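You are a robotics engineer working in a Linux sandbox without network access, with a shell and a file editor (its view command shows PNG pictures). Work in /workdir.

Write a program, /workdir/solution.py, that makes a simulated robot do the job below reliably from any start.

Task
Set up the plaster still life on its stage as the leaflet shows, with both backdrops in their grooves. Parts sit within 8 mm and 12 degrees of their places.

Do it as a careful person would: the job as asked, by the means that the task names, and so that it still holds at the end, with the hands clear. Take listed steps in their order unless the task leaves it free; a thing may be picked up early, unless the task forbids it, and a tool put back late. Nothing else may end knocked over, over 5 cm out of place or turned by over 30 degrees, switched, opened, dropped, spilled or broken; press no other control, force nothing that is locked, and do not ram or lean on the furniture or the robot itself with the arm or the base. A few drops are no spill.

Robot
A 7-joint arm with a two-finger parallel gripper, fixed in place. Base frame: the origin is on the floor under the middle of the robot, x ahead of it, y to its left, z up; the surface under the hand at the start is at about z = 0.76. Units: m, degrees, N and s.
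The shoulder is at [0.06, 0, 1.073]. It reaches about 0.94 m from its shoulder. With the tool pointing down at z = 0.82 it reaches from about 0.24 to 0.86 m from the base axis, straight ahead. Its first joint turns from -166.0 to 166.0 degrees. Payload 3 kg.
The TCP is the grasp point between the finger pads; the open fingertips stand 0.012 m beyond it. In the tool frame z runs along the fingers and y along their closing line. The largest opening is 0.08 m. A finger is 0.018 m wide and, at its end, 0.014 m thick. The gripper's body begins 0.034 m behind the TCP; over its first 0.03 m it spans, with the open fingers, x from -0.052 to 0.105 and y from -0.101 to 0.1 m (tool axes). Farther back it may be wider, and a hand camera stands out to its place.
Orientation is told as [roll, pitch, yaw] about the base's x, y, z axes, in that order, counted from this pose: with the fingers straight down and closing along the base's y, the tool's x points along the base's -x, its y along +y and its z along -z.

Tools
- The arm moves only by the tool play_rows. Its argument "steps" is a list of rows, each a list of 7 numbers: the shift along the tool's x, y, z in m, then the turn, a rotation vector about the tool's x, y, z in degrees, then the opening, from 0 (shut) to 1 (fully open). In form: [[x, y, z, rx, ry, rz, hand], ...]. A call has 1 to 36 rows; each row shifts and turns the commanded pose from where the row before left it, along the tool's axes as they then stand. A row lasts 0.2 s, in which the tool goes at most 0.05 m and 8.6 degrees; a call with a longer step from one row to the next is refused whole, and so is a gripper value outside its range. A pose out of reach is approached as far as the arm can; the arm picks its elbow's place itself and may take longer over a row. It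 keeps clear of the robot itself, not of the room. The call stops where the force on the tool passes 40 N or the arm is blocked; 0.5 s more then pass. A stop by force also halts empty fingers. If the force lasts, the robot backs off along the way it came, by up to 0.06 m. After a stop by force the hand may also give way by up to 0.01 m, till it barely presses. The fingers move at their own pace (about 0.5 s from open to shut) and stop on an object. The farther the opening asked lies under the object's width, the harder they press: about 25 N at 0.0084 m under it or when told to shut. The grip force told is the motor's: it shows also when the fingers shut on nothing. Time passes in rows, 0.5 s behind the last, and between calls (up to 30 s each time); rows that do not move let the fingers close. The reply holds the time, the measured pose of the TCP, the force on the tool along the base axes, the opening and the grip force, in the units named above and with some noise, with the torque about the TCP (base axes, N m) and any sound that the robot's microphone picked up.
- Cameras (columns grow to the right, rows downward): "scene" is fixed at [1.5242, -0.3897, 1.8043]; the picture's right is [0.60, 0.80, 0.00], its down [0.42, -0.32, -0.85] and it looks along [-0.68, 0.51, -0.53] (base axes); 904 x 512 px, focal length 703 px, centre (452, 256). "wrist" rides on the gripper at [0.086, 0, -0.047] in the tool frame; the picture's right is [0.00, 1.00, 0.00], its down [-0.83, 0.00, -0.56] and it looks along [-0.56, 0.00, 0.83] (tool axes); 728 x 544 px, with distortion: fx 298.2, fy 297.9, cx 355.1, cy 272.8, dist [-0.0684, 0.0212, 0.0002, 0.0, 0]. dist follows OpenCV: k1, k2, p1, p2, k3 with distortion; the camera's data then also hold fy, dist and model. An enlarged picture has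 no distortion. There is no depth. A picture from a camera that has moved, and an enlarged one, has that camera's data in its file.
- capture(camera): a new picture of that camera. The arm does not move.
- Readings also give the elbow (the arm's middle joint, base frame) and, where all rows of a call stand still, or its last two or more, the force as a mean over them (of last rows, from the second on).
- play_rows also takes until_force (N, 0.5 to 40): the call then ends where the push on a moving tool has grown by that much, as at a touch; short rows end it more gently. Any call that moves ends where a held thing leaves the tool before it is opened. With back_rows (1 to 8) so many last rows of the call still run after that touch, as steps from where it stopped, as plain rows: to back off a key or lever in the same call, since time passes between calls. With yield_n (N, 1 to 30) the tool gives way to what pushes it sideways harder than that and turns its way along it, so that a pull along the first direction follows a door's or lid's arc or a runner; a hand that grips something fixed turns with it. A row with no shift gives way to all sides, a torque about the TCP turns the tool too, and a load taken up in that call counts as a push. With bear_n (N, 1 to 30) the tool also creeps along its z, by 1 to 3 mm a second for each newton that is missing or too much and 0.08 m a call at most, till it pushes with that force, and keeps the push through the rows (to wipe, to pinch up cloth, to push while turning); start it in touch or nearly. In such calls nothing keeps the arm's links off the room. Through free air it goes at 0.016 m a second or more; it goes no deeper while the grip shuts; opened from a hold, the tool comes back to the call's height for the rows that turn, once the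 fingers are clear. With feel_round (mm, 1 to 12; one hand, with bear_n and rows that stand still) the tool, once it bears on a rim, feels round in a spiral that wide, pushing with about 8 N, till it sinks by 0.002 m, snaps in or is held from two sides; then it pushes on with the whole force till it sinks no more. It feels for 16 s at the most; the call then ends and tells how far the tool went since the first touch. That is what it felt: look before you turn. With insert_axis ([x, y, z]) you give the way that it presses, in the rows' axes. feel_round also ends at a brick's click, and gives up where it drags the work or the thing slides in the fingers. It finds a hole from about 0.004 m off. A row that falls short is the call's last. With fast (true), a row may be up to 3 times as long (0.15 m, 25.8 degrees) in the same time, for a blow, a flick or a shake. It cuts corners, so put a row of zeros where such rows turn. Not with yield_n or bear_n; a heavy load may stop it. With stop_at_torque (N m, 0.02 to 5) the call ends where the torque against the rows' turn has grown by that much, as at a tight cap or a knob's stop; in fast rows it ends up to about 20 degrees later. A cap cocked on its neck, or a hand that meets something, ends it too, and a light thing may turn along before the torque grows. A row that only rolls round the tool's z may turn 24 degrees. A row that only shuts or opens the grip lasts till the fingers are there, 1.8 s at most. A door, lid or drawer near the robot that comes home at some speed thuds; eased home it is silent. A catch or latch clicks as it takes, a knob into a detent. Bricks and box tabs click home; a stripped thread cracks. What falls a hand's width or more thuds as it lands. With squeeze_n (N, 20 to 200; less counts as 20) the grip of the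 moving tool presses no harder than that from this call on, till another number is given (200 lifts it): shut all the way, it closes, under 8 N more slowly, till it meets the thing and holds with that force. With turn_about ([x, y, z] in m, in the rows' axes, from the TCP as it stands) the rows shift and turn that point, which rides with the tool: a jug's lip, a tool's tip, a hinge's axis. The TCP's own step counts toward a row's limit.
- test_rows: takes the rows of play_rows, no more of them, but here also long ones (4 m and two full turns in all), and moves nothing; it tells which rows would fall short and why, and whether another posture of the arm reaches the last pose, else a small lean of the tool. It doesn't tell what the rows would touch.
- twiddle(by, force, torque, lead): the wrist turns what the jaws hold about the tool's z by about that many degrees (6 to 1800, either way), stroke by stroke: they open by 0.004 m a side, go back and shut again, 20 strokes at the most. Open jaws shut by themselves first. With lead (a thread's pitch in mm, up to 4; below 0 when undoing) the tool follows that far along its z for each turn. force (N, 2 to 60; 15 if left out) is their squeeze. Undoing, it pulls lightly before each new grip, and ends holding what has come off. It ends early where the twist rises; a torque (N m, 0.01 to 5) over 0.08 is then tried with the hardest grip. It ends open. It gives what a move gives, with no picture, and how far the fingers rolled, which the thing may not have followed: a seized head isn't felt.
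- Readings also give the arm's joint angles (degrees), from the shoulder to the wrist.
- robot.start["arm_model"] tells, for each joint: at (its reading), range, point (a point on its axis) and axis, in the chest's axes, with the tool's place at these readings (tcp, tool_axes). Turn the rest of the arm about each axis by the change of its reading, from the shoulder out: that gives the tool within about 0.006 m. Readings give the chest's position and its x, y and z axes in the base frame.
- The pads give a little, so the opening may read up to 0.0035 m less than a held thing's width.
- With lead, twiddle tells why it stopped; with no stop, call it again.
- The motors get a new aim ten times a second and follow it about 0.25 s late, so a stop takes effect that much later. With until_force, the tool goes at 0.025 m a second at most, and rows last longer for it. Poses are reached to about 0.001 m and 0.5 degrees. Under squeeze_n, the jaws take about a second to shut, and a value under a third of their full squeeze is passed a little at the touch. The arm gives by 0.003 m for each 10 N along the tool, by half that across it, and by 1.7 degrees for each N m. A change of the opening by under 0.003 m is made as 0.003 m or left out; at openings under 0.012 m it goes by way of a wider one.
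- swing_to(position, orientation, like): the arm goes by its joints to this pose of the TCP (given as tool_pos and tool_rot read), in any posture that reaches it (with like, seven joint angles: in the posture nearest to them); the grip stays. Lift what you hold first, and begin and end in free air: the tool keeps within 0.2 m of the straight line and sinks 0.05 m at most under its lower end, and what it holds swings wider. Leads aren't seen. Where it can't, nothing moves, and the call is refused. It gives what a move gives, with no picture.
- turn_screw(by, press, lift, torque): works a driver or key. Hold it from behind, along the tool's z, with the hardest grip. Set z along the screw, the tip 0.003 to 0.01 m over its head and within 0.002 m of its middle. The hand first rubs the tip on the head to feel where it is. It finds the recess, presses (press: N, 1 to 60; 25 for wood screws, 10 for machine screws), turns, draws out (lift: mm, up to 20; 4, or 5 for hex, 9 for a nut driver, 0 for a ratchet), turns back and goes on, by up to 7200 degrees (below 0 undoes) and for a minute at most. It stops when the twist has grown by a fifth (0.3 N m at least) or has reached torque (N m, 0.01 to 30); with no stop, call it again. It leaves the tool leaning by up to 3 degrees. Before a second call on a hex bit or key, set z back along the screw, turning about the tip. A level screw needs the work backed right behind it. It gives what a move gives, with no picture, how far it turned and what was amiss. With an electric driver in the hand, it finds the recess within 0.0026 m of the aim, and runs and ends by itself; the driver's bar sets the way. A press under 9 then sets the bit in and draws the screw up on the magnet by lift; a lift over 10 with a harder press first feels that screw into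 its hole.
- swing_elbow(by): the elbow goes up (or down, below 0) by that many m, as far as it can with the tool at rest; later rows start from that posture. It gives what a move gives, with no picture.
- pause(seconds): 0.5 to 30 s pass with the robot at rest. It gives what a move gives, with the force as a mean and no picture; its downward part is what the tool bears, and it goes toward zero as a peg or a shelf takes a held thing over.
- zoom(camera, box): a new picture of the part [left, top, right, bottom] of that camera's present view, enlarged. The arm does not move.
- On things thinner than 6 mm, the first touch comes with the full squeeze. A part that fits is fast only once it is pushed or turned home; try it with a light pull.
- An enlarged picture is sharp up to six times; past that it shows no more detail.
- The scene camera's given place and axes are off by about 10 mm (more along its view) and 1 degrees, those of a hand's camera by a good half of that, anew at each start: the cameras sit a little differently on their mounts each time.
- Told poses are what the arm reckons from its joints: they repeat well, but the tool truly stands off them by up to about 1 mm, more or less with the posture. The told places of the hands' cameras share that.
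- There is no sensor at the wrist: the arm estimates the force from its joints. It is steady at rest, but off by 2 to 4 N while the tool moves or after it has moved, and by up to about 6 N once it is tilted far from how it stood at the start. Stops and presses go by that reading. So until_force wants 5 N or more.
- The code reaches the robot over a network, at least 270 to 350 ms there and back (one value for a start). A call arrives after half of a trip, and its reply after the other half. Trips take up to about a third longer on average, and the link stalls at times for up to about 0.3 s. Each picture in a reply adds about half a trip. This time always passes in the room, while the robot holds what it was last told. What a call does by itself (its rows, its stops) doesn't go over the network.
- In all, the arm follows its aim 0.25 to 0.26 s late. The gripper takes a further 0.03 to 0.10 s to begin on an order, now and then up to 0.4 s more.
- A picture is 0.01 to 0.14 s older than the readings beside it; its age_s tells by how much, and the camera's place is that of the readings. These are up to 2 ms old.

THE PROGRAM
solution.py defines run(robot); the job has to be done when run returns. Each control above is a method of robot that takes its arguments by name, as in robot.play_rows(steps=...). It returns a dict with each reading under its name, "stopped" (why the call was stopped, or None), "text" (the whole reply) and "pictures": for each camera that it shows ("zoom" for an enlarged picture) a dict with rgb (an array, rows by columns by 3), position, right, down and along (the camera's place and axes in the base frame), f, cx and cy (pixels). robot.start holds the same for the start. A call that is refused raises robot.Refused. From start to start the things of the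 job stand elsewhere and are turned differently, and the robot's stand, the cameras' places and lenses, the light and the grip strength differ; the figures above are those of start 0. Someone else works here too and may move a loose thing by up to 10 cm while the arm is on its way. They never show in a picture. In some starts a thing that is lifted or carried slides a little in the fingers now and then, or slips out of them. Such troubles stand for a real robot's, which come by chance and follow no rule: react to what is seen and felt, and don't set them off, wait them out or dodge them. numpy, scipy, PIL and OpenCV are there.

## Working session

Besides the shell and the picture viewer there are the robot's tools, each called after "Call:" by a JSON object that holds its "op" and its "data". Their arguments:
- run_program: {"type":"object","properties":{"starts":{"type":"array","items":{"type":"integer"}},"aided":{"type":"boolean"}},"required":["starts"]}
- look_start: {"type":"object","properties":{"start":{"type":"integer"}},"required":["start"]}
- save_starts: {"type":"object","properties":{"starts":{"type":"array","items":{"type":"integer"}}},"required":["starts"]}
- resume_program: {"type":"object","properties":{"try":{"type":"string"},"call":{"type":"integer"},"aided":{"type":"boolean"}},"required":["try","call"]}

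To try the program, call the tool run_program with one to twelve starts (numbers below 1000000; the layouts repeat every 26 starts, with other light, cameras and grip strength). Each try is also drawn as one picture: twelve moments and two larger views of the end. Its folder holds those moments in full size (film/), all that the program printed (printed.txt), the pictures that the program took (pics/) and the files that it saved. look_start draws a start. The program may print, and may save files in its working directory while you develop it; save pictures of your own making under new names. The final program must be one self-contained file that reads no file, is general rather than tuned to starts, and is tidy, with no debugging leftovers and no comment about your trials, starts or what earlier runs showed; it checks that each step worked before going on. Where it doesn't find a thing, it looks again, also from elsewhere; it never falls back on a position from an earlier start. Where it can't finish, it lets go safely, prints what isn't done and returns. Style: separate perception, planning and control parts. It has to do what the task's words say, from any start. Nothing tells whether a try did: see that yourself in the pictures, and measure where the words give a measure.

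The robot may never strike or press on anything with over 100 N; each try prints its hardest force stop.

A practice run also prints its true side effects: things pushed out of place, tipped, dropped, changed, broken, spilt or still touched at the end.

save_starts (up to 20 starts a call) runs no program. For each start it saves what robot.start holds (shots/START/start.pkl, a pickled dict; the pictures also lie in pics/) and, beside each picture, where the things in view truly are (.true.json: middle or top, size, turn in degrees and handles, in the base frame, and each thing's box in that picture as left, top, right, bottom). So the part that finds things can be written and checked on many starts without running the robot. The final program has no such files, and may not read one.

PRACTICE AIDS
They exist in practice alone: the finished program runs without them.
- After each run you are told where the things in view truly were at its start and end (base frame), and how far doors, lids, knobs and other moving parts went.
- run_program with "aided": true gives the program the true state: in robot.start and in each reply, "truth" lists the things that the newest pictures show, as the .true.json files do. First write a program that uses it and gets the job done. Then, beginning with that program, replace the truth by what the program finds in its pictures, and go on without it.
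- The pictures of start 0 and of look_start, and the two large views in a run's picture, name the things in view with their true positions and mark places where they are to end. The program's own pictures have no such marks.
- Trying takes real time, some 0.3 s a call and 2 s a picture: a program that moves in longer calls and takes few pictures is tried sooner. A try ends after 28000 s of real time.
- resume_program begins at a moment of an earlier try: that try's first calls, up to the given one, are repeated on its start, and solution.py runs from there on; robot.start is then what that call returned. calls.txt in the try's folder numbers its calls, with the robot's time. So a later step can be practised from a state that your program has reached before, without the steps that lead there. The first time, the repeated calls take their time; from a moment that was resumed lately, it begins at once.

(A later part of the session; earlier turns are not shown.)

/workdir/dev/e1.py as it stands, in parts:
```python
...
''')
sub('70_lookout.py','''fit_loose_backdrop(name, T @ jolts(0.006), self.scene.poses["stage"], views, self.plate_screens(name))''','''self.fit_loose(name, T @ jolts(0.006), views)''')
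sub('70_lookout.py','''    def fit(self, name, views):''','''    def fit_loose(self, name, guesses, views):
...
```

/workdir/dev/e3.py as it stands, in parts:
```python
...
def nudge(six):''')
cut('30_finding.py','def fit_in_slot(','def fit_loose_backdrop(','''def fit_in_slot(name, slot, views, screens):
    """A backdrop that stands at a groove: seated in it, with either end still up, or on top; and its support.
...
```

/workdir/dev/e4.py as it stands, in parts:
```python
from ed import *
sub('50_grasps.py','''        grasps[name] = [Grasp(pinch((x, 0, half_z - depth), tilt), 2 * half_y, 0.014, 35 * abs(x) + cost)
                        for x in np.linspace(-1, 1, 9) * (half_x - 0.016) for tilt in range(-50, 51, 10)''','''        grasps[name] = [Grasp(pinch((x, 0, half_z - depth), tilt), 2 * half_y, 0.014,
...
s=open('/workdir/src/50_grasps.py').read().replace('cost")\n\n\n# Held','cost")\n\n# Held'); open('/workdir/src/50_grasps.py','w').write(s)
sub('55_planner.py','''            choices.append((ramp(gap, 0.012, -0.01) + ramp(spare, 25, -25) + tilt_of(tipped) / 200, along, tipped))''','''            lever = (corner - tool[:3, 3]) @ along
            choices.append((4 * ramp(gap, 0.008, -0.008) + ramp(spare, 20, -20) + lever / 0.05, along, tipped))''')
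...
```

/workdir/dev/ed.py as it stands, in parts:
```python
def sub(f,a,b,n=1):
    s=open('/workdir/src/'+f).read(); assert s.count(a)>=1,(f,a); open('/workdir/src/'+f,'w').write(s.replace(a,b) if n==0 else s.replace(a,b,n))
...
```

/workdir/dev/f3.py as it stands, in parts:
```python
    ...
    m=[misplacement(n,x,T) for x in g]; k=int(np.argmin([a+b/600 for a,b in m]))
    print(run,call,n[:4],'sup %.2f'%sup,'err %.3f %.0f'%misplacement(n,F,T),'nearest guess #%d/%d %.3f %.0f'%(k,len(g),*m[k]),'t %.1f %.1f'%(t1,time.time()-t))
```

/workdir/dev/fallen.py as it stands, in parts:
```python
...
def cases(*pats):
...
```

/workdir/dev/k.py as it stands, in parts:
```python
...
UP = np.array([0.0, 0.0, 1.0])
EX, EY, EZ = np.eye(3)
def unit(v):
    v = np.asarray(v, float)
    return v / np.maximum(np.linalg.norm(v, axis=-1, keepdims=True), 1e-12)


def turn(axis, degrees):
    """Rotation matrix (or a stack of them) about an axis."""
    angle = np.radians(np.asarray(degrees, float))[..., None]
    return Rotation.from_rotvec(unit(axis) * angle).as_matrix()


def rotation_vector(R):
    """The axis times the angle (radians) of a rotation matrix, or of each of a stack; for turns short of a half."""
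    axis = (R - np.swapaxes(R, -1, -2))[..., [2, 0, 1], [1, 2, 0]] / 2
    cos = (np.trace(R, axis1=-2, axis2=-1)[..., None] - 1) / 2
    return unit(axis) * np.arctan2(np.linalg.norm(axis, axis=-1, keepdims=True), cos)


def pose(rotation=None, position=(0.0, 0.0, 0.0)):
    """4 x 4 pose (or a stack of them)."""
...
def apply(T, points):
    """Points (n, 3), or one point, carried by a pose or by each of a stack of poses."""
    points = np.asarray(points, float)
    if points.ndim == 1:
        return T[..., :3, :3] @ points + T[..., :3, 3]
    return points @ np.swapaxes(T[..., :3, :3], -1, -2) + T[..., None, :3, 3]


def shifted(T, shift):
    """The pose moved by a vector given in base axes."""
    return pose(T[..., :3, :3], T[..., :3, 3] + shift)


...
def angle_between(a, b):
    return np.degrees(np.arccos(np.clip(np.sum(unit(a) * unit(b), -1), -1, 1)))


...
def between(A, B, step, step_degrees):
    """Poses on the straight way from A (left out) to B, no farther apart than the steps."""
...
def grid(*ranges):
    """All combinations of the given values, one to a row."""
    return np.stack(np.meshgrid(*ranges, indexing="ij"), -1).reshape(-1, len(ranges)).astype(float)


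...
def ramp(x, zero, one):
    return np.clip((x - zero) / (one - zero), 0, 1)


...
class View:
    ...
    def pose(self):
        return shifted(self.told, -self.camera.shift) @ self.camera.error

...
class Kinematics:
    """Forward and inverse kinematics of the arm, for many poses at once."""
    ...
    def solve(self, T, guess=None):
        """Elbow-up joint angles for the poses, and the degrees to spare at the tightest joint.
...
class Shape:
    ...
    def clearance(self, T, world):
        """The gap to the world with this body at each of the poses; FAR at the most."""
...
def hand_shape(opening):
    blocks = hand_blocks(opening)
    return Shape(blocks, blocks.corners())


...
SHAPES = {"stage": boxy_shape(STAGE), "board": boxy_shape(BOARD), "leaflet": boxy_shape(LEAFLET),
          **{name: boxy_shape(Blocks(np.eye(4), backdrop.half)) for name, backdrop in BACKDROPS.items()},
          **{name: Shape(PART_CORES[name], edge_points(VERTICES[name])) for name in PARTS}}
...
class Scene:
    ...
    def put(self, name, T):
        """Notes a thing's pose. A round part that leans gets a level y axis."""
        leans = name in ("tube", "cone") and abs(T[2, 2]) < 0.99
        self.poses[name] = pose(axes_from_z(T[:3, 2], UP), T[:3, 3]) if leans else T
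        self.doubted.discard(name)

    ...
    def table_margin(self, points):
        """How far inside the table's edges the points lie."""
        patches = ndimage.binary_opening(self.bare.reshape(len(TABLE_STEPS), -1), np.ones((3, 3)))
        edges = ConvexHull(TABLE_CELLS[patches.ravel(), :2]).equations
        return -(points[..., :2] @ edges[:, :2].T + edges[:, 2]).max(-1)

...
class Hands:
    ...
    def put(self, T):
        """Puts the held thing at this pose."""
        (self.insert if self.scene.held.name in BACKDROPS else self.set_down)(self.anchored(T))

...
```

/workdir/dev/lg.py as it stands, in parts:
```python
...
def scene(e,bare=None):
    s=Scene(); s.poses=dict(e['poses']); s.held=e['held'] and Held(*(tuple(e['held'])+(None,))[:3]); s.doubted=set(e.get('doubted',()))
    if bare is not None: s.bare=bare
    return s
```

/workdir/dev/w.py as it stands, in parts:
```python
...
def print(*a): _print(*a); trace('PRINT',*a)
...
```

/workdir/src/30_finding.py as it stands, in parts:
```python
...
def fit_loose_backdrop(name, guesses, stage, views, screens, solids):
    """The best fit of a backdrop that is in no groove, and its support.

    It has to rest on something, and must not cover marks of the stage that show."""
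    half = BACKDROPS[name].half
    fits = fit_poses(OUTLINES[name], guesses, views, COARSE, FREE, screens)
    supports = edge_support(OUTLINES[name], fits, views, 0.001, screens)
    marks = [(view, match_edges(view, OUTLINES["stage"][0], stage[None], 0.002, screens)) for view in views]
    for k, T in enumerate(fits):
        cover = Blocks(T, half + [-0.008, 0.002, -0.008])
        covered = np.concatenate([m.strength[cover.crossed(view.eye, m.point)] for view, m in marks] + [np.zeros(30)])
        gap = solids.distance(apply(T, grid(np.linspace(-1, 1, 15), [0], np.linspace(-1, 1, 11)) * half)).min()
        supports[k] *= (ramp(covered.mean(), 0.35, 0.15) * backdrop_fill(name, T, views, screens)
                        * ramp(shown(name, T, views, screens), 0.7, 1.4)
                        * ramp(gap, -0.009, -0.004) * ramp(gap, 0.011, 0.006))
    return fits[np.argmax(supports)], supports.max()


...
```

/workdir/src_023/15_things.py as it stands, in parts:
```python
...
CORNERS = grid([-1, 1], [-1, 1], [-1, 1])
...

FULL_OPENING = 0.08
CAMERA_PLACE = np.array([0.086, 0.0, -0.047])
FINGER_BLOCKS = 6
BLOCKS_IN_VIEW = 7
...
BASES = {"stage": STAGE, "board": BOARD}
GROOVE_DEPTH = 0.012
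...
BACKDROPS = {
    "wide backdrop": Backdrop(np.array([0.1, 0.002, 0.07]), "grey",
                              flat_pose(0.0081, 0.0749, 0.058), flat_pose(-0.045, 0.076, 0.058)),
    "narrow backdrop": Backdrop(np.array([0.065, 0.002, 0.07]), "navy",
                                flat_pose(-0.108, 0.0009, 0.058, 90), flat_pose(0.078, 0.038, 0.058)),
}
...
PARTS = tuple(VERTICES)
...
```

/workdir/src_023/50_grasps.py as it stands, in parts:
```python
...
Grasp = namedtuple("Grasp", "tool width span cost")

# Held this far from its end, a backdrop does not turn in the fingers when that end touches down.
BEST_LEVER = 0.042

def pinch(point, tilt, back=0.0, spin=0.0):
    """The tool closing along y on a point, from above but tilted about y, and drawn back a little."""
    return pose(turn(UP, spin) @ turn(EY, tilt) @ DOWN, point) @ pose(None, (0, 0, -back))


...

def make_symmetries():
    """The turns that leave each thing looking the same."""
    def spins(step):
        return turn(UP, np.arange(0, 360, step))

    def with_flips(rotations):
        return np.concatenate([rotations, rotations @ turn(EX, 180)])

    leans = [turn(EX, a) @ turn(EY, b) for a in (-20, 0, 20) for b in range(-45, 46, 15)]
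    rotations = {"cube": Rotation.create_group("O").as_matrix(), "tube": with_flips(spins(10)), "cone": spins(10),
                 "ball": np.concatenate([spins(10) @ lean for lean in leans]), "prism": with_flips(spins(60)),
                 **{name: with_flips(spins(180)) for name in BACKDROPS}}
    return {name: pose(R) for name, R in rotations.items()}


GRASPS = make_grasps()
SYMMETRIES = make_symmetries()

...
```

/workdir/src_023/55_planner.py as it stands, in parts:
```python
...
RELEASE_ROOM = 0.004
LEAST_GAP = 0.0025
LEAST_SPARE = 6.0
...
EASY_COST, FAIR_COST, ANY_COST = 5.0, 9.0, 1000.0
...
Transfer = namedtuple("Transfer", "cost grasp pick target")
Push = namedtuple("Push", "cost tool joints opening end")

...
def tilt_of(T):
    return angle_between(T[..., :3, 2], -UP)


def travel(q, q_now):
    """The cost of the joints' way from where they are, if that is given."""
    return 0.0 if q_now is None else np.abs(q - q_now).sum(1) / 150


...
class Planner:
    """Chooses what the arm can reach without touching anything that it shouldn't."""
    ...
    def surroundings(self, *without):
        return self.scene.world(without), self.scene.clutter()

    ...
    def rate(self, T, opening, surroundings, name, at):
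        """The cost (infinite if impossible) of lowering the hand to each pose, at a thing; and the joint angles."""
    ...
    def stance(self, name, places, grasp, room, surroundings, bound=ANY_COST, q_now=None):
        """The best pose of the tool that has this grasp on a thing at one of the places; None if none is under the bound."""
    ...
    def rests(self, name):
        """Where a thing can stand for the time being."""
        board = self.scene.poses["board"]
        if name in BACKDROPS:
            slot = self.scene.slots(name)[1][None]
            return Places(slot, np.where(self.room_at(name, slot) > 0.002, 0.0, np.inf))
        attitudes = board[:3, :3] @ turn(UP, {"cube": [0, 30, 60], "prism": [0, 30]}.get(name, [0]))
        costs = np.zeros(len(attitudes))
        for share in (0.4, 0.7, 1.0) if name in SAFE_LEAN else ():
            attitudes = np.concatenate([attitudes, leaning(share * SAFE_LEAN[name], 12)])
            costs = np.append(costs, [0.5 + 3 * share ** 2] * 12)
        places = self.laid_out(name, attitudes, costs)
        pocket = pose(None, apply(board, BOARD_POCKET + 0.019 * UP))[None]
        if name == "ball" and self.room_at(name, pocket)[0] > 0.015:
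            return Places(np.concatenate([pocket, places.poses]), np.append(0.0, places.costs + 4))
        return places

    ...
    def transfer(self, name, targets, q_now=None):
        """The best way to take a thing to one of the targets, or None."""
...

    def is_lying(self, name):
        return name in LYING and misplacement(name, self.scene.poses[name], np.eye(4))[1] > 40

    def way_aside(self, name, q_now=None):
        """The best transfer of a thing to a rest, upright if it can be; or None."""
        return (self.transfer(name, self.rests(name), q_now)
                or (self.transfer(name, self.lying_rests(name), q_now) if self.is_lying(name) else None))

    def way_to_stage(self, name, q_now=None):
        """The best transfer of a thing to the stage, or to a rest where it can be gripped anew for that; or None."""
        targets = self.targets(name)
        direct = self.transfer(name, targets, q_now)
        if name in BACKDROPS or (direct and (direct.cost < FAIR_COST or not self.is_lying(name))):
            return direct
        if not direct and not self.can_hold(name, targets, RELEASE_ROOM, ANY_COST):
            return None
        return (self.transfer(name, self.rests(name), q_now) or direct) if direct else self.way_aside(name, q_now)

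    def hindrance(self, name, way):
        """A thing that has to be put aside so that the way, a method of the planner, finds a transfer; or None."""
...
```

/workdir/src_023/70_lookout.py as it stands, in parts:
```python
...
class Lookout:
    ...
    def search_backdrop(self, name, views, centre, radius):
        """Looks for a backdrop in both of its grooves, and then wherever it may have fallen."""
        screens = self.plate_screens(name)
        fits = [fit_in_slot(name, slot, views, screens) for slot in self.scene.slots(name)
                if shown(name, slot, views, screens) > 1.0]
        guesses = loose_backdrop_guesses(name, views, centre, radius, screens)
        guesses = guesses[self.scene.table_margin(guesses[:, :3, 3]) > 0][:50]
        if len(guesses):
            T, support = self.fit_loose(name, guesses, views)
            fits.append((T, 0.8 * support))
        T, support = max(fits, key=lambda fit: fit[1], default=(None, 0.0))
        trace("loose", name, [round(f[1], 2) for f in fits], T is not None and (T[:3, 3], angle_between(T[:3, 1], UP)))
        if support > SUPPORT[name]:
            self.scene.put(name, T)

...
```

```bash
cd /workdir/dev; cat > e.py <<'EOF'
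from ed import *
sub('30_finding.py','''                        * ramp(gap, -0.009, -0.004) * ramp(gap, 0.011, 0.006))''','''                        * ramp(gap + GROOVE_DEPTH * (abs(T[2, 1]) < 0.1), -0.009, -0.004) * ramp(gap, 0.011, 0.006))''')
sub('70_lookout.py','guesses[self.scene.table_margin(guesses[:, :3, 3]) > 0][:50]','guesses[self.scene.table_margin(guesses[:, :3, 3]) > -0.03][:60]')
sub('50_grasps.py','''def make_symmetries():''','''def make_hooks(half):
    """Ways to take a backdrop that lies too low for the hand to come at it edgewise.

    The hand comes more steeply, by the skew, and slides one finger under the rim. Once the fingers
    press and the hand rises, the backdrop turns up between them, into an ordinary grasp."""
    half_x, half_y, half_z = half
    rims = [(x, half_z, tilt, abs(tilt)) for x, tilt in grid(np.linspace(-1, 1, 7) * (half_x - 0.016), [-25, 0, 25])]
    rims += [(side * half_x, half_z, side * tilt, 0) for side, tilt in grid([-1, 1], [30, 45, 60])]
    rims += [(side * half_x, z, side * 62, 28) for side, z in grid([-1, 1], np.linspace(-0.045, 0.045, 4))]
    hooks = []
    for (x, z, tilt, slant), (overlap, cost) in product(rims, ((0.007, 4.0), (0.01, 2.5), (0.015, 1.0), (0.024, 0.0))):
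        grasp = Grasp(pinch((x, 0, z), tilt, FINGERTIP - overlap), 2 * half_y, 0.014, cost + (tilt / 40) ** 2)
        depth = overlap + 0.009 * np.tan(np.radians(slant))
        for side, skew in grid([-1, 1], [0, 15, 25, 35, 45, 55, 62]):
            sin, cos = np.sin(np.radians(skew)), np.cos(np.radians(skew))
            opening = (depth * sin + 2 * half_y) / cos + 0.014
            on_rim = grasp.tool @ pose(turn(EX, side * skew), (0, -side * half_y, FINGERTIP - depth))
            to_tcp = (0, side * (opening / 2 - max(0.007 - depth * sin, 0)), depth - FINGERTIP)
            tool = on_rim @ pose(None, to_tcp)
            start = shifted(tool, -(depth * cos + 0.014) * grasp.tool[:3, 2])
            hooks.append(Hook(grasp, start, tool, round(opening / 0.004) * 0.004, side, grasp.cost + (skew / 35) ** 2))
    return hooks


def make_symmetries():''')
sub('50_grasps.py','''
# Held this far''','''
# The tool's poses in a backdrop's frame before and after a finger slides under it; `side` is up along its y.
Hook = namedtuple("Hook", "grasp start tool opening side cost")

# Held this far''')
sub('50_grasps.py','''SYMMETRIES = make_symmetries()''','''HOOKS = {name: make_hooks(backdrop.half) for name, backdrop in BACKDROPS.items()}
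SYMMETRIES = make_symmetries()''')
sub('15_things.py','''FULL_OPENING = 0.08
''','''FULL_OPENING = 0.08
FINGERTIP = 0.012
''')
sub('55_planner.py','''Push = namedtuple''','''Pry = namedtuple("Pry", "cost tool joints opening end lift grasp target")
Push = namedtuple''')
sub('55_planner.py','''    def is_lying(self, name):''','''    def pry(self, name, targets, q_now=None):
        """The best way to get a finger under a fallen backdrop, raise it and take it to one of the targets; or None."""
        around, hooked = self.surroundings(name), []
        for T, opening in product(self.scene.poses[name] @ SYMMETRIES[name], {hook.opening for hook in HOOKS[name]}):
            hooks = [hook for hook in HOOKS[name] if hook.opening == opening and hook.side * T[2, 1] > 0]
            if hooks:
                costs, q = self.rate(T @ [hook.start for hook in hooks], opening, around, name, T)
                costs += [hook.cost for hook in hooks] + travel(q, q_now)
                hooked += [(cost, T, hook, joints) for cost, hook, joints in zip(costs, hooks, q) if cost < ANY_COST]
        best, bound = None, ANY_COST
        for cost, T, hook, q in sorted(hooked, key=lambda each: each[0])[:150]:
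            if cost > bound:
                break
            end = T @ hook.tool
            if hand_shape(hook.opening).clearance(between(T @ hook.start, end, 0.005, 5), around[0]).min() < 0.001:
                continue
            lift_cost, lift = min((self.raising(name, T, hook, q, pull) for pull in (0.0, 0.04, 0.08)), key=lambda way: way[0])
            place = self.stance(name, targets, hook.grasp, RELEASE_ROOM, around, bound - cost - lift_cost)
            if place:
                bound = cost + lift_cost + place.cost
                best = Pry(bound, T @ hook.start, q, hook.opening, end, lift, hook.grasp, place.place)
        return best

    def raising(self, name, T, hook, q, pull):
        """The cost, and the tool's way, of raising a hooked backdrop on its far side, which is drawn in by the pull."""
        share = np.linspace(0, 1, 7)[1:, None]
        tool, corners = T @ hook.tool, CORNERS * BACKDROPS[name].half
        held = pose(Rotation.from_rotvec(share * rotation_vector(hook.tool[:3, :3] @ hook.grasp.tool[:3, :3].T)).as_matrix())
        plates = T @ pose(None, hook.grasp.tool[:3, 3]) @ held @ pose(None, -hook.grasp.tool[:3, 3])
        plates = shifted(plates, share * (tool - T @ hook.grasp.tool)[:3, 3])
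        moves = apply(plates, corners) - apply(T, corners)
        ways = -moves[:, np.argmin(apply(plates[-1], corners)[:, 2])] - pull * share * unit(tool[:3, 2] * [1, 1, 0])
        ways[:, 2] = -moves[..., 2].min(1) + 0.01 * share[:, 0]
        ways = np.vstack([ways, ways[-1] + 0.03 * UP])
        lift, plates = shifted(tool, ways), shifted(plates[[*range(len(share)), -1]], ways)
        world = self.scene.world([name])
        if (hand_shape(hook.grasp.span).clearance(lift, world).min() < LEAST_GAP
                or self.kinematics.solve(lift, q)[1].min() < LEAST_SPARE):
            return np.inf, lift
        gaps = SHAPES[name].clearance(plates, self.scene.world((name, *BASES, *PARTS)))
        return 20 * pull + 400 * max(-0.001 - gaps.min(), 0), lift

    def is_lying(self, name):''')
sub('55_planner.py','''        return (self.transfer(name, self.rests(name), q_now)
                or''','''        if name in BACKDROPS:
            return self.transfer(name, self.rests(name), q_now) or self.pry(name, self.rests(name), q_now)
        return (self.transfer(name, self.rests(name), q_now)
                or''')
sub('55_planner.py','''        if name in BACKDROPS or (direct and (direct.cost < FAIR_COST or not self.is_lying(name))):
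            return direct
''','''        if name in BACKDROPS:
            return direct or self.pry(name, targets, q_now)
        if direct and (direct.cost < FAIR_COST or not self.is_lying(name)):
            return direct
''')
EOF
python e.py; sh mk.sh; cat > f4.py <<'EOF'
from fallen import *
from truth import start
import sys
done=set()
for run,call,n,T,vs,s,sc,c in cases(*sys.argv[1:]):
    if run in done: continue
    done.add(run); s.put(n,T); K=Kinematics(start(int(run.split('start')[1])%26)); P=Planner(K,s)
    t=time.time(); p=P.way_to_stage(n); t1=time.time()-t
    if p is None: print(run,n[:4],'NONE; hindrance',P.hindrance(n,Planner.way_to_stage),'t %.1f %.1f'%(t1,time.time()-t)); continue
    if isinstance(p,Pry): print(run,n[:4],'pry cost %.1f'%p.cost,'grasp',(p.grasp.tool[:3,3]*1000).round(),'tilt %.0f'%tilt_of(p.grasp.tool),'tool tilt %.0f'%tilt_of(p.tool),'skew %.0f'%(90-angle_between(p.end[:3,2],T[:3,1]*np.sign(p.end[:3,2]@T[:3,1]))),'open',p.opening,'lift',((p.lift[-1]-p.end)[:3,3]*1000).round(),'t %.1f'%t1)
    else: print(run,n[:4],'direct %.1f'%p.cost,'t %.1f'%t1)
EOF
python f4.py 024 023_start14
```

```text
Traceback (most recent call last):
  File "/workdir/dev/f4.py", line 8, in <module>
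    t=time.time(); p=P.way_to_stage(n); t1=time.time()-t
                     ~~~~~~~~~~~~~~^^^
  File "/workdir/dev/k.py", line 1559, in way_to_stage
    return direct or self.pry(name, targets, q_now)
                     ~~~~~~~~^^^^^^^^^^^^^^^^^^^^^^
  File "/workdir/dev/k.py", line 1509, in pry
    costs += [hook.cost for hook in hooks] + travel(q, q_now)
             ~~~~~~~~~~~~~~~~~~~~~~~~~~~~~~^~~~~~~~~~~~~~~~~~
TypeError: can only concatenate list (not "float") to list
```

```bash
cd /workdir; wc -l src/*.py; ls dev; cat dev/x.sh dev/mk.sh dev/head.py
```

```text
   113 src/10_geometry.py
   138 src/15_things.py
   321 src/20_vision.py
   362 src/30_finding.py
    81 src/40_kinematics.py
   167 src/45_room.py
    98 src/50_grasps.py
   385 src/55_planner.py
   106 src/57_routes.py
   167 src/60_arm.py
   294 src/70_lookout.py
   366 src/80_job.py
  2598 total
a.txt
b.txt
b_base.py
b_base2.py
b_bd.py
b_leaf.py
b_lik.py
b_loose.py
b_one.py
b_rank.py
b_seat.py
b_spots.py
b_st.py
base2.txt
basic.py
bench.py
chk.py
collect.py
colp.py
colp2.py
cols.pkl
cols.py
d1.py
d2.py
data.py
draw.py
e.py
e1.py
e2.py
e3.py
e4.py
ed.py
f2.py
f3.py
f4.py
fallen.py
hand.png
handview.py
head.py
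k.py
k_old.py
lastpics.py
leaf.png
lg.py
m1.py
mk.sh
o0.txt
o1.txt
p1.py
p2.py
pics.py
q1.py
q2.py
q3.py
q4.py
s.png
s_seat.py
scenes0.png
scenes18.png
scenes9.png
seat.txt
sheet.py
show.py
slides.py
st.pkl
st.py
stage_mean.npy
stage_rect.png
t.py
t13.py
t_cal.py
t_model.py
t_over.py
t_parts.py
t_place.py
t_wish.py
tr.py
truth.py
w.py
w1.py
wrap.py
wrap_drop.py
wrap_ins.py
wrap_slide.py
x.sh
x1.py
x2.py
x3.py
cd /workdir; sh dev/mk.sh; cat dev/k.py dev/$1 > solution.py
cd /workdir; cat dev/head.py src/[1-8]*.py > dev/k.py
import numpy as np, cv2, time, pickle, json
from collections import namedtuple
from contextlib import suppress
from copy import deepcopy
from functools import lru_cache
from itertools import islice, product
from scipy import ndimage
from scipy.sparse import csr_matrix
from scipy.spatial import ConvexHull
from scipy.spatial.transform import Rotation, Slerp
def trace(*a): pass
```

```bash
cd /workdir; cat src/10_geometry.py src/15_things.py
```

```text
# ======================================================================================
# Geometry
# ======================================================================================

UP = np.array([0.0, 0.0, 1.0])
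EX, EY, EZ = np.eye(3)


def unit(v):
    v = np.asarray(v, float)
    return v / np.maximum(np.linalg.norm(v, axis=-1, keepdims=True), 1e-12)


def turn(axis, degrees):
    """Rotation matrix (or a stack of them) about an axis."""
    angle = np.radians(np.asarray(degrees, float))[..., None]
    return Rotation.from_rotvec(unit(axis) * angle).as_matrix()


def rotation_vector(R):
    """The axis times the angle (radians) of a rotation matrix, or of each of a stack; for turns short of a half."""
    axis = (R - np.swapaxes(R, -1, -2))[..., [2, 0, 1], [1, 2, 0]] / 2
    cos = (np.trace(R, axis1=-2, axis2=-1)[..., None] - 1) / 2
    return unit(axis) * np.arctan2(np.linalg.norm(axis, axis=-1, keepdims=True), cos)


def pose(rotation=None, position=(0.0, 0.0, 0.0)):
    """4 x 4 pose (or a stack of them)."""
    rotation = np.eye(3) if rotation is None else np.asarray(rotation, float)
    position = np.asarray(position, float)
    T = np.zeros(np.broadcast_shapes(rotation.shape[:-2], position.shape[:-1]) + (4, 4))
    T[..., :3, :3], T[..., :3, 3], T[..., 3, 3] = rotation, position, 1.0
    return T


def flat_pose(x, y, z, yaw=0.0):
    return pose(turn(UP, yaw), (x, y, z))


def inverse(T):
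    Rt = np.swapaxes(T[..., :3, :3], -1, -2)
    return pose(Rt, -(Rt @ T[..., :3, 3:])[..., 0])


def apply(T, points):
    """Points (n, 3), or one point, carried by a pose or by each of a stack of poses."""
    points = np.asarray(points, float)
    if points.ndim == 1:
        return T[..., :3, :3] @ points + T[..., :3, 3]
    return points @ np.swapaxes(T[..., :3, :3], -1, -2) + T[..., None, :3, 3]


def shifted(T, shift):
    """The pose moved by a vector given in base axes."""
    return pose(T[..., :3, :3], T[..., :3, 3] + shift)


def turned_about(T, point, rotation):
    """The pose turned about a point by a rotation given in base axes."""
    return pose(rotation, point - rotation @ point) @ T


def nudge(six):
    """Small pose from a shift and a rotation vector."""
    return pose(Rotation.from_rotvec(six[3:]).as_matrix(), six[:3])


def yaw_of(T):
    return np.degrees(np.arctan2(T[..., 1, 0], T[..., 0, 0]))


def wrapped(degrees, period=360.0):
    return (degrees + period / 2) % period - period / 2


def angle_between(a, b):
    return np.degrees(np.arccos(np.clip(np.sum(unit(a) * unit(b), -1), -1, 1)))


def pose_gap(A, B):
    """Distance (m) and angle (degrees) between two poses."""
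    cos = (np.sum(A[..., :3, :3] * B[..., :3, :3], (-1, -2)) - 1) / 2
    return (np.linalg.norm(A[..., :3, 3] - B[..., :3, 3], axis=-1),
            np.degrees(np.arccos(np.clip(cos, -1, 1))))


def between(A, B, step, step_degrees):
    """Poses on the straight way from A (left out) to B, no farther apart than the steps."""
    distance, angle = pose_gap(A, B)
    n = max(1, int(np.ceil(max(distance / step, angle / step_degrees))))
    share = np.arange(1, n + 1)[:, None] / n
    spin = Rotation.from_matrix(A[:3, :3].T @ B[:3, :3]).as_rotvec()
    return pose(A[:3, :3] @ Rotation.from_rotvec(share * spin).as_matrix(),
                A[:3, 3] + share * (B[:3, 3] - A[:3, 3]))


def axes_from_z(z, x_hint):
    """Rotation with this z axis and its x axis as near to the hint as can be."""
    z = unit(z)
    y = unit(np.cross(z, x_hint))
    return np.stack([np.cross(y, z), y, np.broadcast_to(z, y.shape)], -1)


def ring(radius, z, n):
    a = np.arange(n) * 2 * np.pi / n
    return np.stack([radius * np.cos(a), radius * np.sin(a), np.full(n, z)], -1)


def grid(*ranges):
    """All combinations of the given values, one to a row."""
    return np.stack(np.meshgrid(*ranges, indexing="ij"), -1).reshape(-1, len(ranges)).astype(float)


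# ======================================================================================
# The shapes of the hand and of the things (m)
# ======================================================================================

CORNERS = grid([-1, 1], [-1, 1], [-1, 1])


class Blocks:
    """A set of boxes, each given by its pose and its half sizes."""

    def __init__(self, poses=(), halves=()):
        self.poses, self.halves = np.reshape(poses, (-1, 4, 4)), np.reshape(halves, (-1, 3))

    def __add__(self, other):
        return Blocks(np.concatenate([self.poses, other.poses]), np.concatenate([self.halves, other.halves]))

    def __getitem__(self, which):
        return Blocks(self.poses[which], self.halves[which])

    def moved(self, T):
        return Blocks(T @ self.poses, self.halves)

    def corners(self):
        return apply(self.poses, CORNERS * self.halves[:, None]).reshape(-1, 3)

    def distance(self, points):
        """From each point to the nearest box; negative inside one."""
        columns = np.reshape(points, (-1, 3)).T.astype(np.float32)
        nearest = np.ones(columns.shape[1], np.float32)
        for T, half in zip(inverse(self.poses).astype(np.float32), self.halves.astype(np.float32)):
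            out = np.abs(T[:3, :3] @ columns + T[:3, 3:]) - half[:, None]
            nearest = np.minimum(nearest, np.sqrt((np.maximum(out, 0) ** 2).sum(0)) + np.minimum(out.max(0), 0))
        return nearest.reshape(np.shape(points)[:-1])

    def crossed(self, eye, points):
        """Whether the line of sight to each point passes through a box."""
        columns = (np.reshape(points, (-1, 3)) - eye).T.astype(np.float32)
        hit = np.zeros(columns.shape[1], bool)
        for T, half in zip(inverse(self.poses), self.halves):
            start, way = apply(T, eye), T[:3, :3].astype(np.float32) @ columns + 1e-12
            a, b = ((limit - start).astype(np.float32)[:, None] / way for limit in (-half, half))
            enter, leave = np.minimum(a, b).max(0), np.maximum(a, b).min(0)
            hit |= (enter < leave) & (enter < 0.995) & (leave > 0)
        return hit.reshape(np.shape(points)[:-1])


def span(x, y, z):
    """The box between these limits, given in mm."""
    limits = np.sort(np.array([x, y, z], float), 1) / 1000
    return Blocks(pose(None, limits.mean(1)), np.diff(limits)[:, 0] / 2)


def slanted(axis, degrees, middle, half):
    """A turned box, given in mm."""
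    return Blocks(pose(turn(axis, degrees), np.array(middle) / 1000), np.array(half) / 1000)


FULL_OPENING = 0.08
FINGERTIP = 0.012
CAMERA_PLACE = np.array([0.086, 0.0, -0.047])
FINGER_BLOCKS = 6
BLOCKS_IN_VIEW = 7


def hand_blocks(opening):
    """The hand in the tool frame: fingers first, then its body, its camera and the wrist."""
    blocks = Blocks()
    for side in (1, -1):
        pad = opening * 500
        blocks += span((-9, 9), (side * pad, side * (pad + 14.5)), (-7, 12))
        blocks += slanted(EX, side * 31, (0, side * (pad + 15), -15), (10, 5.5, 13))
        blocks += span((-10.5, 10.5), (side * (pad + 10), side * (pad + 26.5)), (-34, -24))
    return (blocks + span((-19, 19), (-101, 101), (-62, -34)) + span((-23, 23), (-101, 106), (-112, -62))
            + span((-53, -19), (-17, 17), (-80, -43)) + slanted(EY, -34, (92, 0, -62), (14, 14, 18))
            + slanted(EY, -21, (55, 0, -83), (36, 6, 6)) + span((-42, 42), (-90, 46), (-160, -104)))


def rectangle(half_x, half_y, z=0.0):
    return np.array([[half_x, half_y, z], [-half_x, half_y, z], [-half_x, -half_y, z], [half_x, -half_y, z]])


TABLE = 0.76

# The frames of the stage and of the cast board lie in the middle of their tops.
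STAGE = span((-120, 120), (-85, 85), (-18, 0))
BOARD = span((-160, 160), (-95, 95), (-16, 0))
STAGE_TOP = TABLE + 0.018
BOARD_TOP = TABLE + 0.016
BASES = {"stage": STAGE, "board": BOARD}
GROOVE_DEPTH = 0.012
GROOVE_HALF_WIDTH = 0.0023
GROOVE_END_PLAY = 0.0007
LINE_HALF_WIDTH = 0.0007
BOARD_POCKET = np.array([0.12, -0.047, 0.0])
MARKS = {"cube": flat_pose(-0.0481, 0.0229, 0, 30), "tube": flat_pose(0.0621, 0.0289, 0),
         "prism": flat_pose(0.012, -0.0442, 0)}

# The leaflet's frame lies in the middle of its foot; the sheet leans back along y.
LEAFLET_LEAN = 28.0
LEAFLET_SHEET = slanted(EX, -LEAFLET_LEAN, turn(EX, -LEAFLET_LEAN) @ [0, 1, 148.5], (210, 1, 148.5))
LEAFLET = slanted(EX, -LEAFLET_LEAN, turn(EX, -LEAFLET_LEAN) @ [0, 20, 148.5], (210, 20, 148.5))

# A backdrop's frame lies in its middle, with x along its width and z along its height.
Backdrop = namedtuple("Backdrop", "half material on_stage on_board")
BACKDROPS = {
    "wide backdrop": Backdrop(np.array([0.1, 0.002, 0.07]), "grey",
                              flat_pose(0.0081, 0.0749, 0.058), flat_pose(-0.045, 0.076, 0.058)),
    "narrow backdrop": Backdrop(np.array([0.065, 0.002, 0.07]), "navy",
                                flat_pose(-0.108, 0.0009, 0.058, 90), flat_pose(0.078, 0.038, 0.058)),
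}

# A plaster part's frame lies half way up its axis, z.
BALL_RADIUS = 0.022
BORE_RADIUS = 0.013
VERTICES = {
    "cube": CORNERS * 0.024,
    "tube": np.vstack([ring(0.021, 0.034, 32), ring(0.021, -0.034, 32)]),
    "cone": np.vstack([ring(0.022, -0.04, 32), [[0, 0, 0.04]]]),
    "ball": np.vstack([ring(BALL_RADIUS * np.cos(a), BALL_RADIUS * np.sin(a), 16)
                       for a in np.radians(np.arange(-90, 91, 22.5))]),
    "prism": np.vstack([ring(0.024, 0.026, 6), ring(0.024, -0.026, 6)]),
}
PARTS = tuple(VERTICES)
HALF_HEIGHT = {**{name: v[:, 2].max() for name, v in VERTICES.items()},
               **{name: backdrop.half[2] for name, backdrop in BACKDROPS.items()}}

# Where each thing belongs in the stage's frame, in the order of the leaflet's steps.
PLACES = {
    **{name: backdrop.on_stage for name, backdrop in BACKDROPS.items()},
    "cube": shifted(MARKS["cube"], 0.024 * UP),
    "tube": shifted(MARKS["tube"], 0.034 * UP),
    "cone": shifted(MARKS["cube"], 0.088 * UP),
    "ball": shifted(MARKS["tube"], (0.068 + np.sqrt(BALL_RADIUS ** 2 - BORE_RADIUS ** 2)) * UP),
    "prism": shifted(MARKS["prism"], 0.026 * UP),
}
RESTS_ON = {"cone": "cube", "ball": "tube"}
```

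```bash
cd /workdir; cat src/45_room.py src/50_grasps.py
```

```text
# ======================================================================================
# Planning: room to move
# ======================================================================================

FAR = 0.04


class Shape:
    """A body for clearance checks: boxes that fill it, and points along its edges."""

    def __init__(self, blocks=Blocks(), points=()):
        self.blocks, self.points = blocks, np.reshape(points, (-1, 3))

    def __add__(self, other):
        return Shape(self.blocks + other.blocks, np.vstack([self.points, other.points]))

    def moved(self, T):
        return Shape(self.blocks.moved(T), apply(T, self.points))

    def near(self, centre, radius):
        """What there is of this body within a sphere."""
        local = np.abs(apply(inverse(self.blocks.poses), centre)) - self.blocks.halves
        return Shape(self.blocks[np.linalg.norm(np.maximum(local, 0), axis=1) < radius],
                     self.points[np.linalg.norm(self.points - centre, axis=1) < radius])

    def clearance(self, T, world):
        """The gap to the world with this body at each of the poses; FAR at the most."""
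        low, high = self.points.min(0) - FAR, self.points.max(0) + FAR
        gaps = [np.zeros(0)]
        for first in range(0, len(T), 50):
            poses = T[first:first + 50]
            points = apply(poses, self.points)
            centre = points.mean((0, 1))
            near = world.near(centre, np.sqrt(((points - centre) ** 2 @ np.ones(3)).max()) + FAR)
            local = apply(inverse(poses), near.points)
            inside = (local > low) & (local < high)
            inside = inside[..., 0] & inside[..., 1] & inside[..., 2]
            gap = np.full(inside.shape, FAR)
            gap[inside] = self.blocks.distance(local[inside])
            gaps.append(np.minimum(gap.min(1, initial=FAR), near.blocks.distance(points).min(1)))
        return np.concatenate(gaps)


def edge_points(vertices):
    points = np.vstack([vertices, Outline(None, 0.008).add_solid(vertices).rows[:, :3]])
    return points[np.unique(np.round(points / 0.005), axis=0, return_index=True)[1]]


def boxy_shape(blocks):
    return Shape(blocks, np.vstack([edge_points(corners) for corners in blocks.corners().reshape(-1, 8, 3)]))


@lru_cache(64)
def hand_shape(opening):
    blocks = hand_blocks(opening)
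    return Shape(blocks, blocks.corners())


PART_CORES = {"cube": span((-24, 24), (-24, 24), (-24, 24)), "tube": span((-16, 16), (-16, 16), (-34, 34)),
              "cone": span((-9, 9), (-9, 9), (-40, 0)), "ball": span((-14, 14), (-14, 14), (-14, 14)),
              "prism": span((-15, 15), (-18, 18), (-26, 26))}
SHAPES = {"stage": boxy_shape(STAGE), "board": boxy_shape(BOARD), "leaflet": boxy_shape(LEAFLET),
          **{name: boxy_shape(Blocks(np.eye(4), backdrop.half)) for name, backdrop in BACKDROPS.items()},
          **{name: Shape(PART_CORES[name], edge_points(VERTICES[name])) for name in PARTS}}
SCREENS = {**{name: SHAPES[name].blocks for name in ("leaflet", "cube", *BACKDROPS)},
           "tube": span((-20, 20), (-20, 20), (-34, 34)), "ball": span((-19, 19), (-19, 19), (-19, 19)),
           "cone": span((-17, 17), (-17, 17), (-40, -10)) + span((-9, 9), (-9, 9), (-10, 28)),
           "prism": span((-21, 21), (-21, 21), (-26, 26))}
TABLE_TOP = Shape(span((-3000, 3000), (-3000, 3000), (0, TABLE * 1000)))
UNSEEN = TABLE_TOP.moved(pose(None, 0.27 * UP))
ARM_RADIUS = 0.062


def arm_clearance(kinematics, q, world):
    """The gap between the world and the wrist and forearm, for joint angles (n, 7)."""
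    T, joints, _ = kinematics.forward(q)
    elbow, wrist = joints[:, 3], joints[:, 5]
    centres = [apply(T, [0, 0, -0.2]), apply(T, [0, 0, -0.24])]
    centres = np.stack(centres + [wrist + share * (elbow - wrist) for share in (0, 0.15, 0.3, 0.5)], 1)
    return world.blocks.distance(centres).min(1) - ARM_RADIUS


Held = namedtuple("Held", "name pose grasp")
TABLE_STEPS = np.arange(-1.1, 1.1, 0.02)
TABLE_CELLS = grid(TABLE_STEPS, TABLE_STEPS, [TABLE])


class Scene:
    """Where the things were last seen, which of those places are in doubt, and where the table has shown bare."""

    def __init__(self):
        self.poses, self.doubted, self.held = {}, set(), None
        self.bare = np.zeros(len(TABLE_CELLS), bool)

    def knows(self, name):
        return name in self.poses and name not in self.doubted

    def put(self, name, T):
        """Notes a thing's pose. A round part that leans gets a level y axis."""
        leans = name in ("tube", "cone") and abs(T[2, 2]) < 0.99
        self.poses[name] = pose(axes_from_z(T[:3, 2], UP), T[:3, 3]) if leans else T
        self.doubted.discard(name)

    def goal(self, name):
        return self.poses["stage"] @ PLACES[name]

    def slots(self, name):
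        """A backdrop's pose in its groove in the stage, and in the cast board."""
        return self.goal(name), self.poses["board"] @ BACKDROPS[name].on_board

    def slot_of(self, name):
        """The groove that a backdrop stands at, or None."""
        for slot in self.slots(name):
            distance, angle = misplacement(name, self.poses[name], slot)
            if distance < 0.03 and angle < 7:
                return slot
        return None

    def staged(self, name):
        """The pose, squared up, of a part that stands upright on the stage or on the part meant for it; or None."""
        alike = self.poses[name] @ SYMMETRIES[name]
        T = alike[np.argmax(alike[:, 2, 2])]
        for z in (self.goal(name)[2, 3], STAGE_TOP + HALF_HEIGHT[name]):
            if self.is_over("stage", T) and angle_between(T[:3, 2], UP) < 12 and abs(T[2, 3] - z) < 0.01:
                return flat_pose(T[0, 3], T[1, 3], z, yaw_of(T))
        return None

    def world(self, without=()):
        """All that is in the way. Till the leaflet is found, something as tall may stand anywhere."""
        ground = TABLE_TOP if "leaflet" in self.poses else UNSEEN
        return sum((SHAPES[name].moved(T) for name, T in self.poses.items() if name not in without), ground)

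    def solids(self, without=()):
        """The boxes of the table and of the things that are known to be where they were."""
        return self.world((*without, *self.doubted)).blocks

    def screens(self, without=()):
        """The boxes that may hide other things."""
        return sum((SCREENS[name].moved(self.poses[name]) for name in SCREENS
                    if self.knows(name) and name not in without), Blocks())

    def is_over(self, base, T):
        return np.all(np.abs(apply(inverse(self.poses[base]), T[:3, 3])[:2]) < BASES[base].halves[0, :2])

    def riders(self, base):
        """The things that stand on the stage, or on the cast board."""
        return [name for name in PLACES if name in self.poses and self.is_over(base, self.poses[name])]

    def move_base(self, base, T):
        shift = T @ inverse(self.poses[base])
        self.poses.update({name: shift @ self.poses[name] for name in self.riders(base)})
        self.put(base, T)

    def table_margin(self, points):
        """How far inside the table's edges the points lie."""
        patches = ndimage.binary_opening(self.bare.reshape(len(TABLE_STEPS), -1), np.ones((3, 3)))
        edges = ConvexHull(TABLE_CELLS[patches.ravel(), :2]).equations
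        return -(points[..., :2] @ edges[:, :2].T + edges[:, 2]).max(-1)

    def clutter(self):
        """Whatever else may stand on the table: posts where it has never shown bare."""
        cells = TABLE_CELLS[~self.bare]
        cells = cells[self.table_margin(cells) > 0.02]
        cells = cells[self.world().blocks[1:].distance(cells + 0.015 * UP) > 0.035]
        return Shape(points=[cells + height * UP for height in (0.01, 0.035, 0.06, 0.085)])


# ======================================================================================
# Planning: grasps
# ======================================================================================

DOWN = np.diag([-1.0, 1.0, -1.0])

# A grasp is the tool's pose in the thing's frame. Its pads touch where the thing is `width` thick;
# `span` is the most room that the thing takes up between the fingers.
Grasp = namedtuple("Grasp", "tool width span cost")

# The tool's poses in a backdrop's frame before and after a finger slides under it; `side` is up along its y.
Hook = namedtuple("Hook", "grasp start tool opening side cost")

# Held this far from its end, a backdrop does not turn in the fingers when that end touches down.
BEST_LEVER = 0.042


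def pinch(point, tilt, back=0.0, spin=0.0):
    """The tool closing along y on a point, from above but tilted about y, and drawn back a little."""
    return pose(turn(UP, spin) @ turn(EY, tilt) @ DOWN, point) @ pose(None, (0, 0, -back))


def cone_width(height):
    return 0.022 - 0.55 * height


def make_grasps():
    slants = [(tilt, back) for tilt in range(-70, 71, 10) for back in ((0.0, 0.005) if abs(tilt) > 30 else (0.0,))]
    grasps = {
        "cube": [Grasp(pinch((0, 0, 0), tilt, back), 0.048, 0.048, 40 * back)
                 for tilt in range(-40, 41, 10) for back in (0.002, 0.008, 0.014)],
        "tube": [Grasp(pinch((0, 0, z), tilt, back), 0.042, 0.042, cost + 200 * back)
                 for tilt, back in slants for z, cost in ((0.008, 0.0), (0.018, 0.3), (0.027, 1.2))],
        "prism": [Grasp(pinch((0, 0, z), tilt, back, spin), width, width, cost + extra + 200 * back)
                  for tilt, back in slants for z, cost in ((0.003, 0.0), (0.011, 0.3), (0.019, 1.2))
                  for spin, width, extra in ((0, 0.0416, 0.0), (90, 0.048, 1.5))],
        "cone": [Grasp(pinch((0, 0, z), tilt, back), cone_width(z - 0.011), cone_width(z - 0.016), cost + 60 * back)
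                 for tilt in range(-100, 101, 10) for z, cost in ((-0.016, 0.3), (-0.004, 0.0), (0.012, 0.6))
                 for back in ((0.0, 0.007) if abs(tilt) > 40 else (0.0,))],
        "ball": [Grasp(pinch((0, 0, 0), 0, back), 0.044, 0.044, cost) for back, cost in ((0.002, 0.0), (0.006, 1.5))],
    }
    for name, backdrop in BACKDROPS.items():
        half_x, half_y, half_z = backdrop.half
        grasps[name] = [Grasp(pinch((x, 0, half_z - depth), tilt), 2 * half_y, 0.014,
                              45 * abs(half_x - abs(x) - BEST_LEVER) + cost)
                        for x in np.linspace(-1, 1, 9) * (half_x - 0.016) for tilt in range(-50, 51, 10)
                        for depth, cost in ((0.027, 0.0), (0.018, 0.5), (0.011, 1.5))]
    return {name: sorted(each, key=lambda g: g.cost + 4 * g.tool[2, 2]) for name, each in grasps.items()}


def make_hooks(half):
    """Ways to take a backdrop that lies too low for the hand to come at it edgewise.

    The hand comes more steeply, by the skew, and slides one finger under the rim. Once the fingers
    press and the hand rises, the backdrop turns up between them, into an ordinary grasp."""
    half_x, half_y, half_z = half
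    rims = [(x, half_z, tilt, abs(tilt)) for x, tilt in grid(np.linspace(-1, 1, 7) * (half_x - 0.016), [-25, 0, 25])]
    rims += [(side * half_x, half_z, side * tilt, 0) for side, tilt in grid([-1, 1], [30, 45, 60])]
    rims += [(side * half_x, z, side * 62, 28) for side, z in grid([-1, 1], np.linspace(-0.045, 0.045, 4))]
    hooks = []
    for (x, z, tilt, slant), (overlap, cost) in product(rims, ((0.007, 4.0), (0.01, 2.5), (0.015, 1.0), (0.024, 0.0))):
        grasp = Grasp(pinch((x, 0, z), tilt, FINGERTIP - overlap), 2 * half_y, 0.014, cost + (tilt / 40) ** 2)
        depth = overlap + 0.009 * np.tan(np.radians(slant))
        for side, skew in grid([-1, 1], [0, 15, 25, 35, 45, 55, 62]):
            sin, cos = np.sin(np.radians(skew)), np.cos(np.radians(skew))
            opening = (depth * sin + 2 * half_y) / cos + 0.014
            on_rim = grasp.tool @ pose(turn(EX, side * skew), (0, -side * half_y, FINGERTIP - depth))
            to_tcp = (0, side * (opening / 2 - max(0.007 - depth * sin, 0)), depth - FINGERTIP)
            tool = on_rim @ pose(None, to_tcp)
            start = shifted(tool, -(depth * cos + 0.014) * grasp.tool[:3, 2])
            hooks.append(Hook(grasp, start, tool, round(opening / 0.004) * 0.004, side, grasp.cost + (skew / 35) ** 2))
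    return hooks


def make_symmetries():
    """The turns that leave each thing looking the same."""
    def spins(step):
        return turn(UP, np.arange(0, 360, step))

    def with_flips(rotations):
        return np.concatenate([rotations, rotations @ turn(EX, 180)])

    leans = [turn(EX, a) @ turn(EY, b) for a in (-20, 0, 20) for b in range(-45, 46, 15)]
    rotations = {"cube": Rotation.create_group("O").as_matrix(), "tube": with_flips(spins(10)), "cone": spins(10),
                 "ball": np.concatenate([spins(10) @ lean for lean in leans]), "prism": with_flips(spins(60)),
                 **{name: with_flips(spins(180)) for name in BACKDROPS}}
    return {name: pose(R) for name, R in rotations.items()}


GRASPS = make_grasps()
HOOKS = {name: make_hooks(backdrop.half) for name, backdrop in BACKDROPS.items()}
SYMMETRIES = make_symmetries()

# Let go leaning by no more than this (degrees), a part settles on its foot.
SAFE_LEAN = {"tube": 18.0, "cone": 33.0, "prism": 20.0}
LYING = {"tube": turn(EY, 90), "cone": turn(EY, 105.4), "prism": turn(EY, 90) @ turn(UP, 30)}
```

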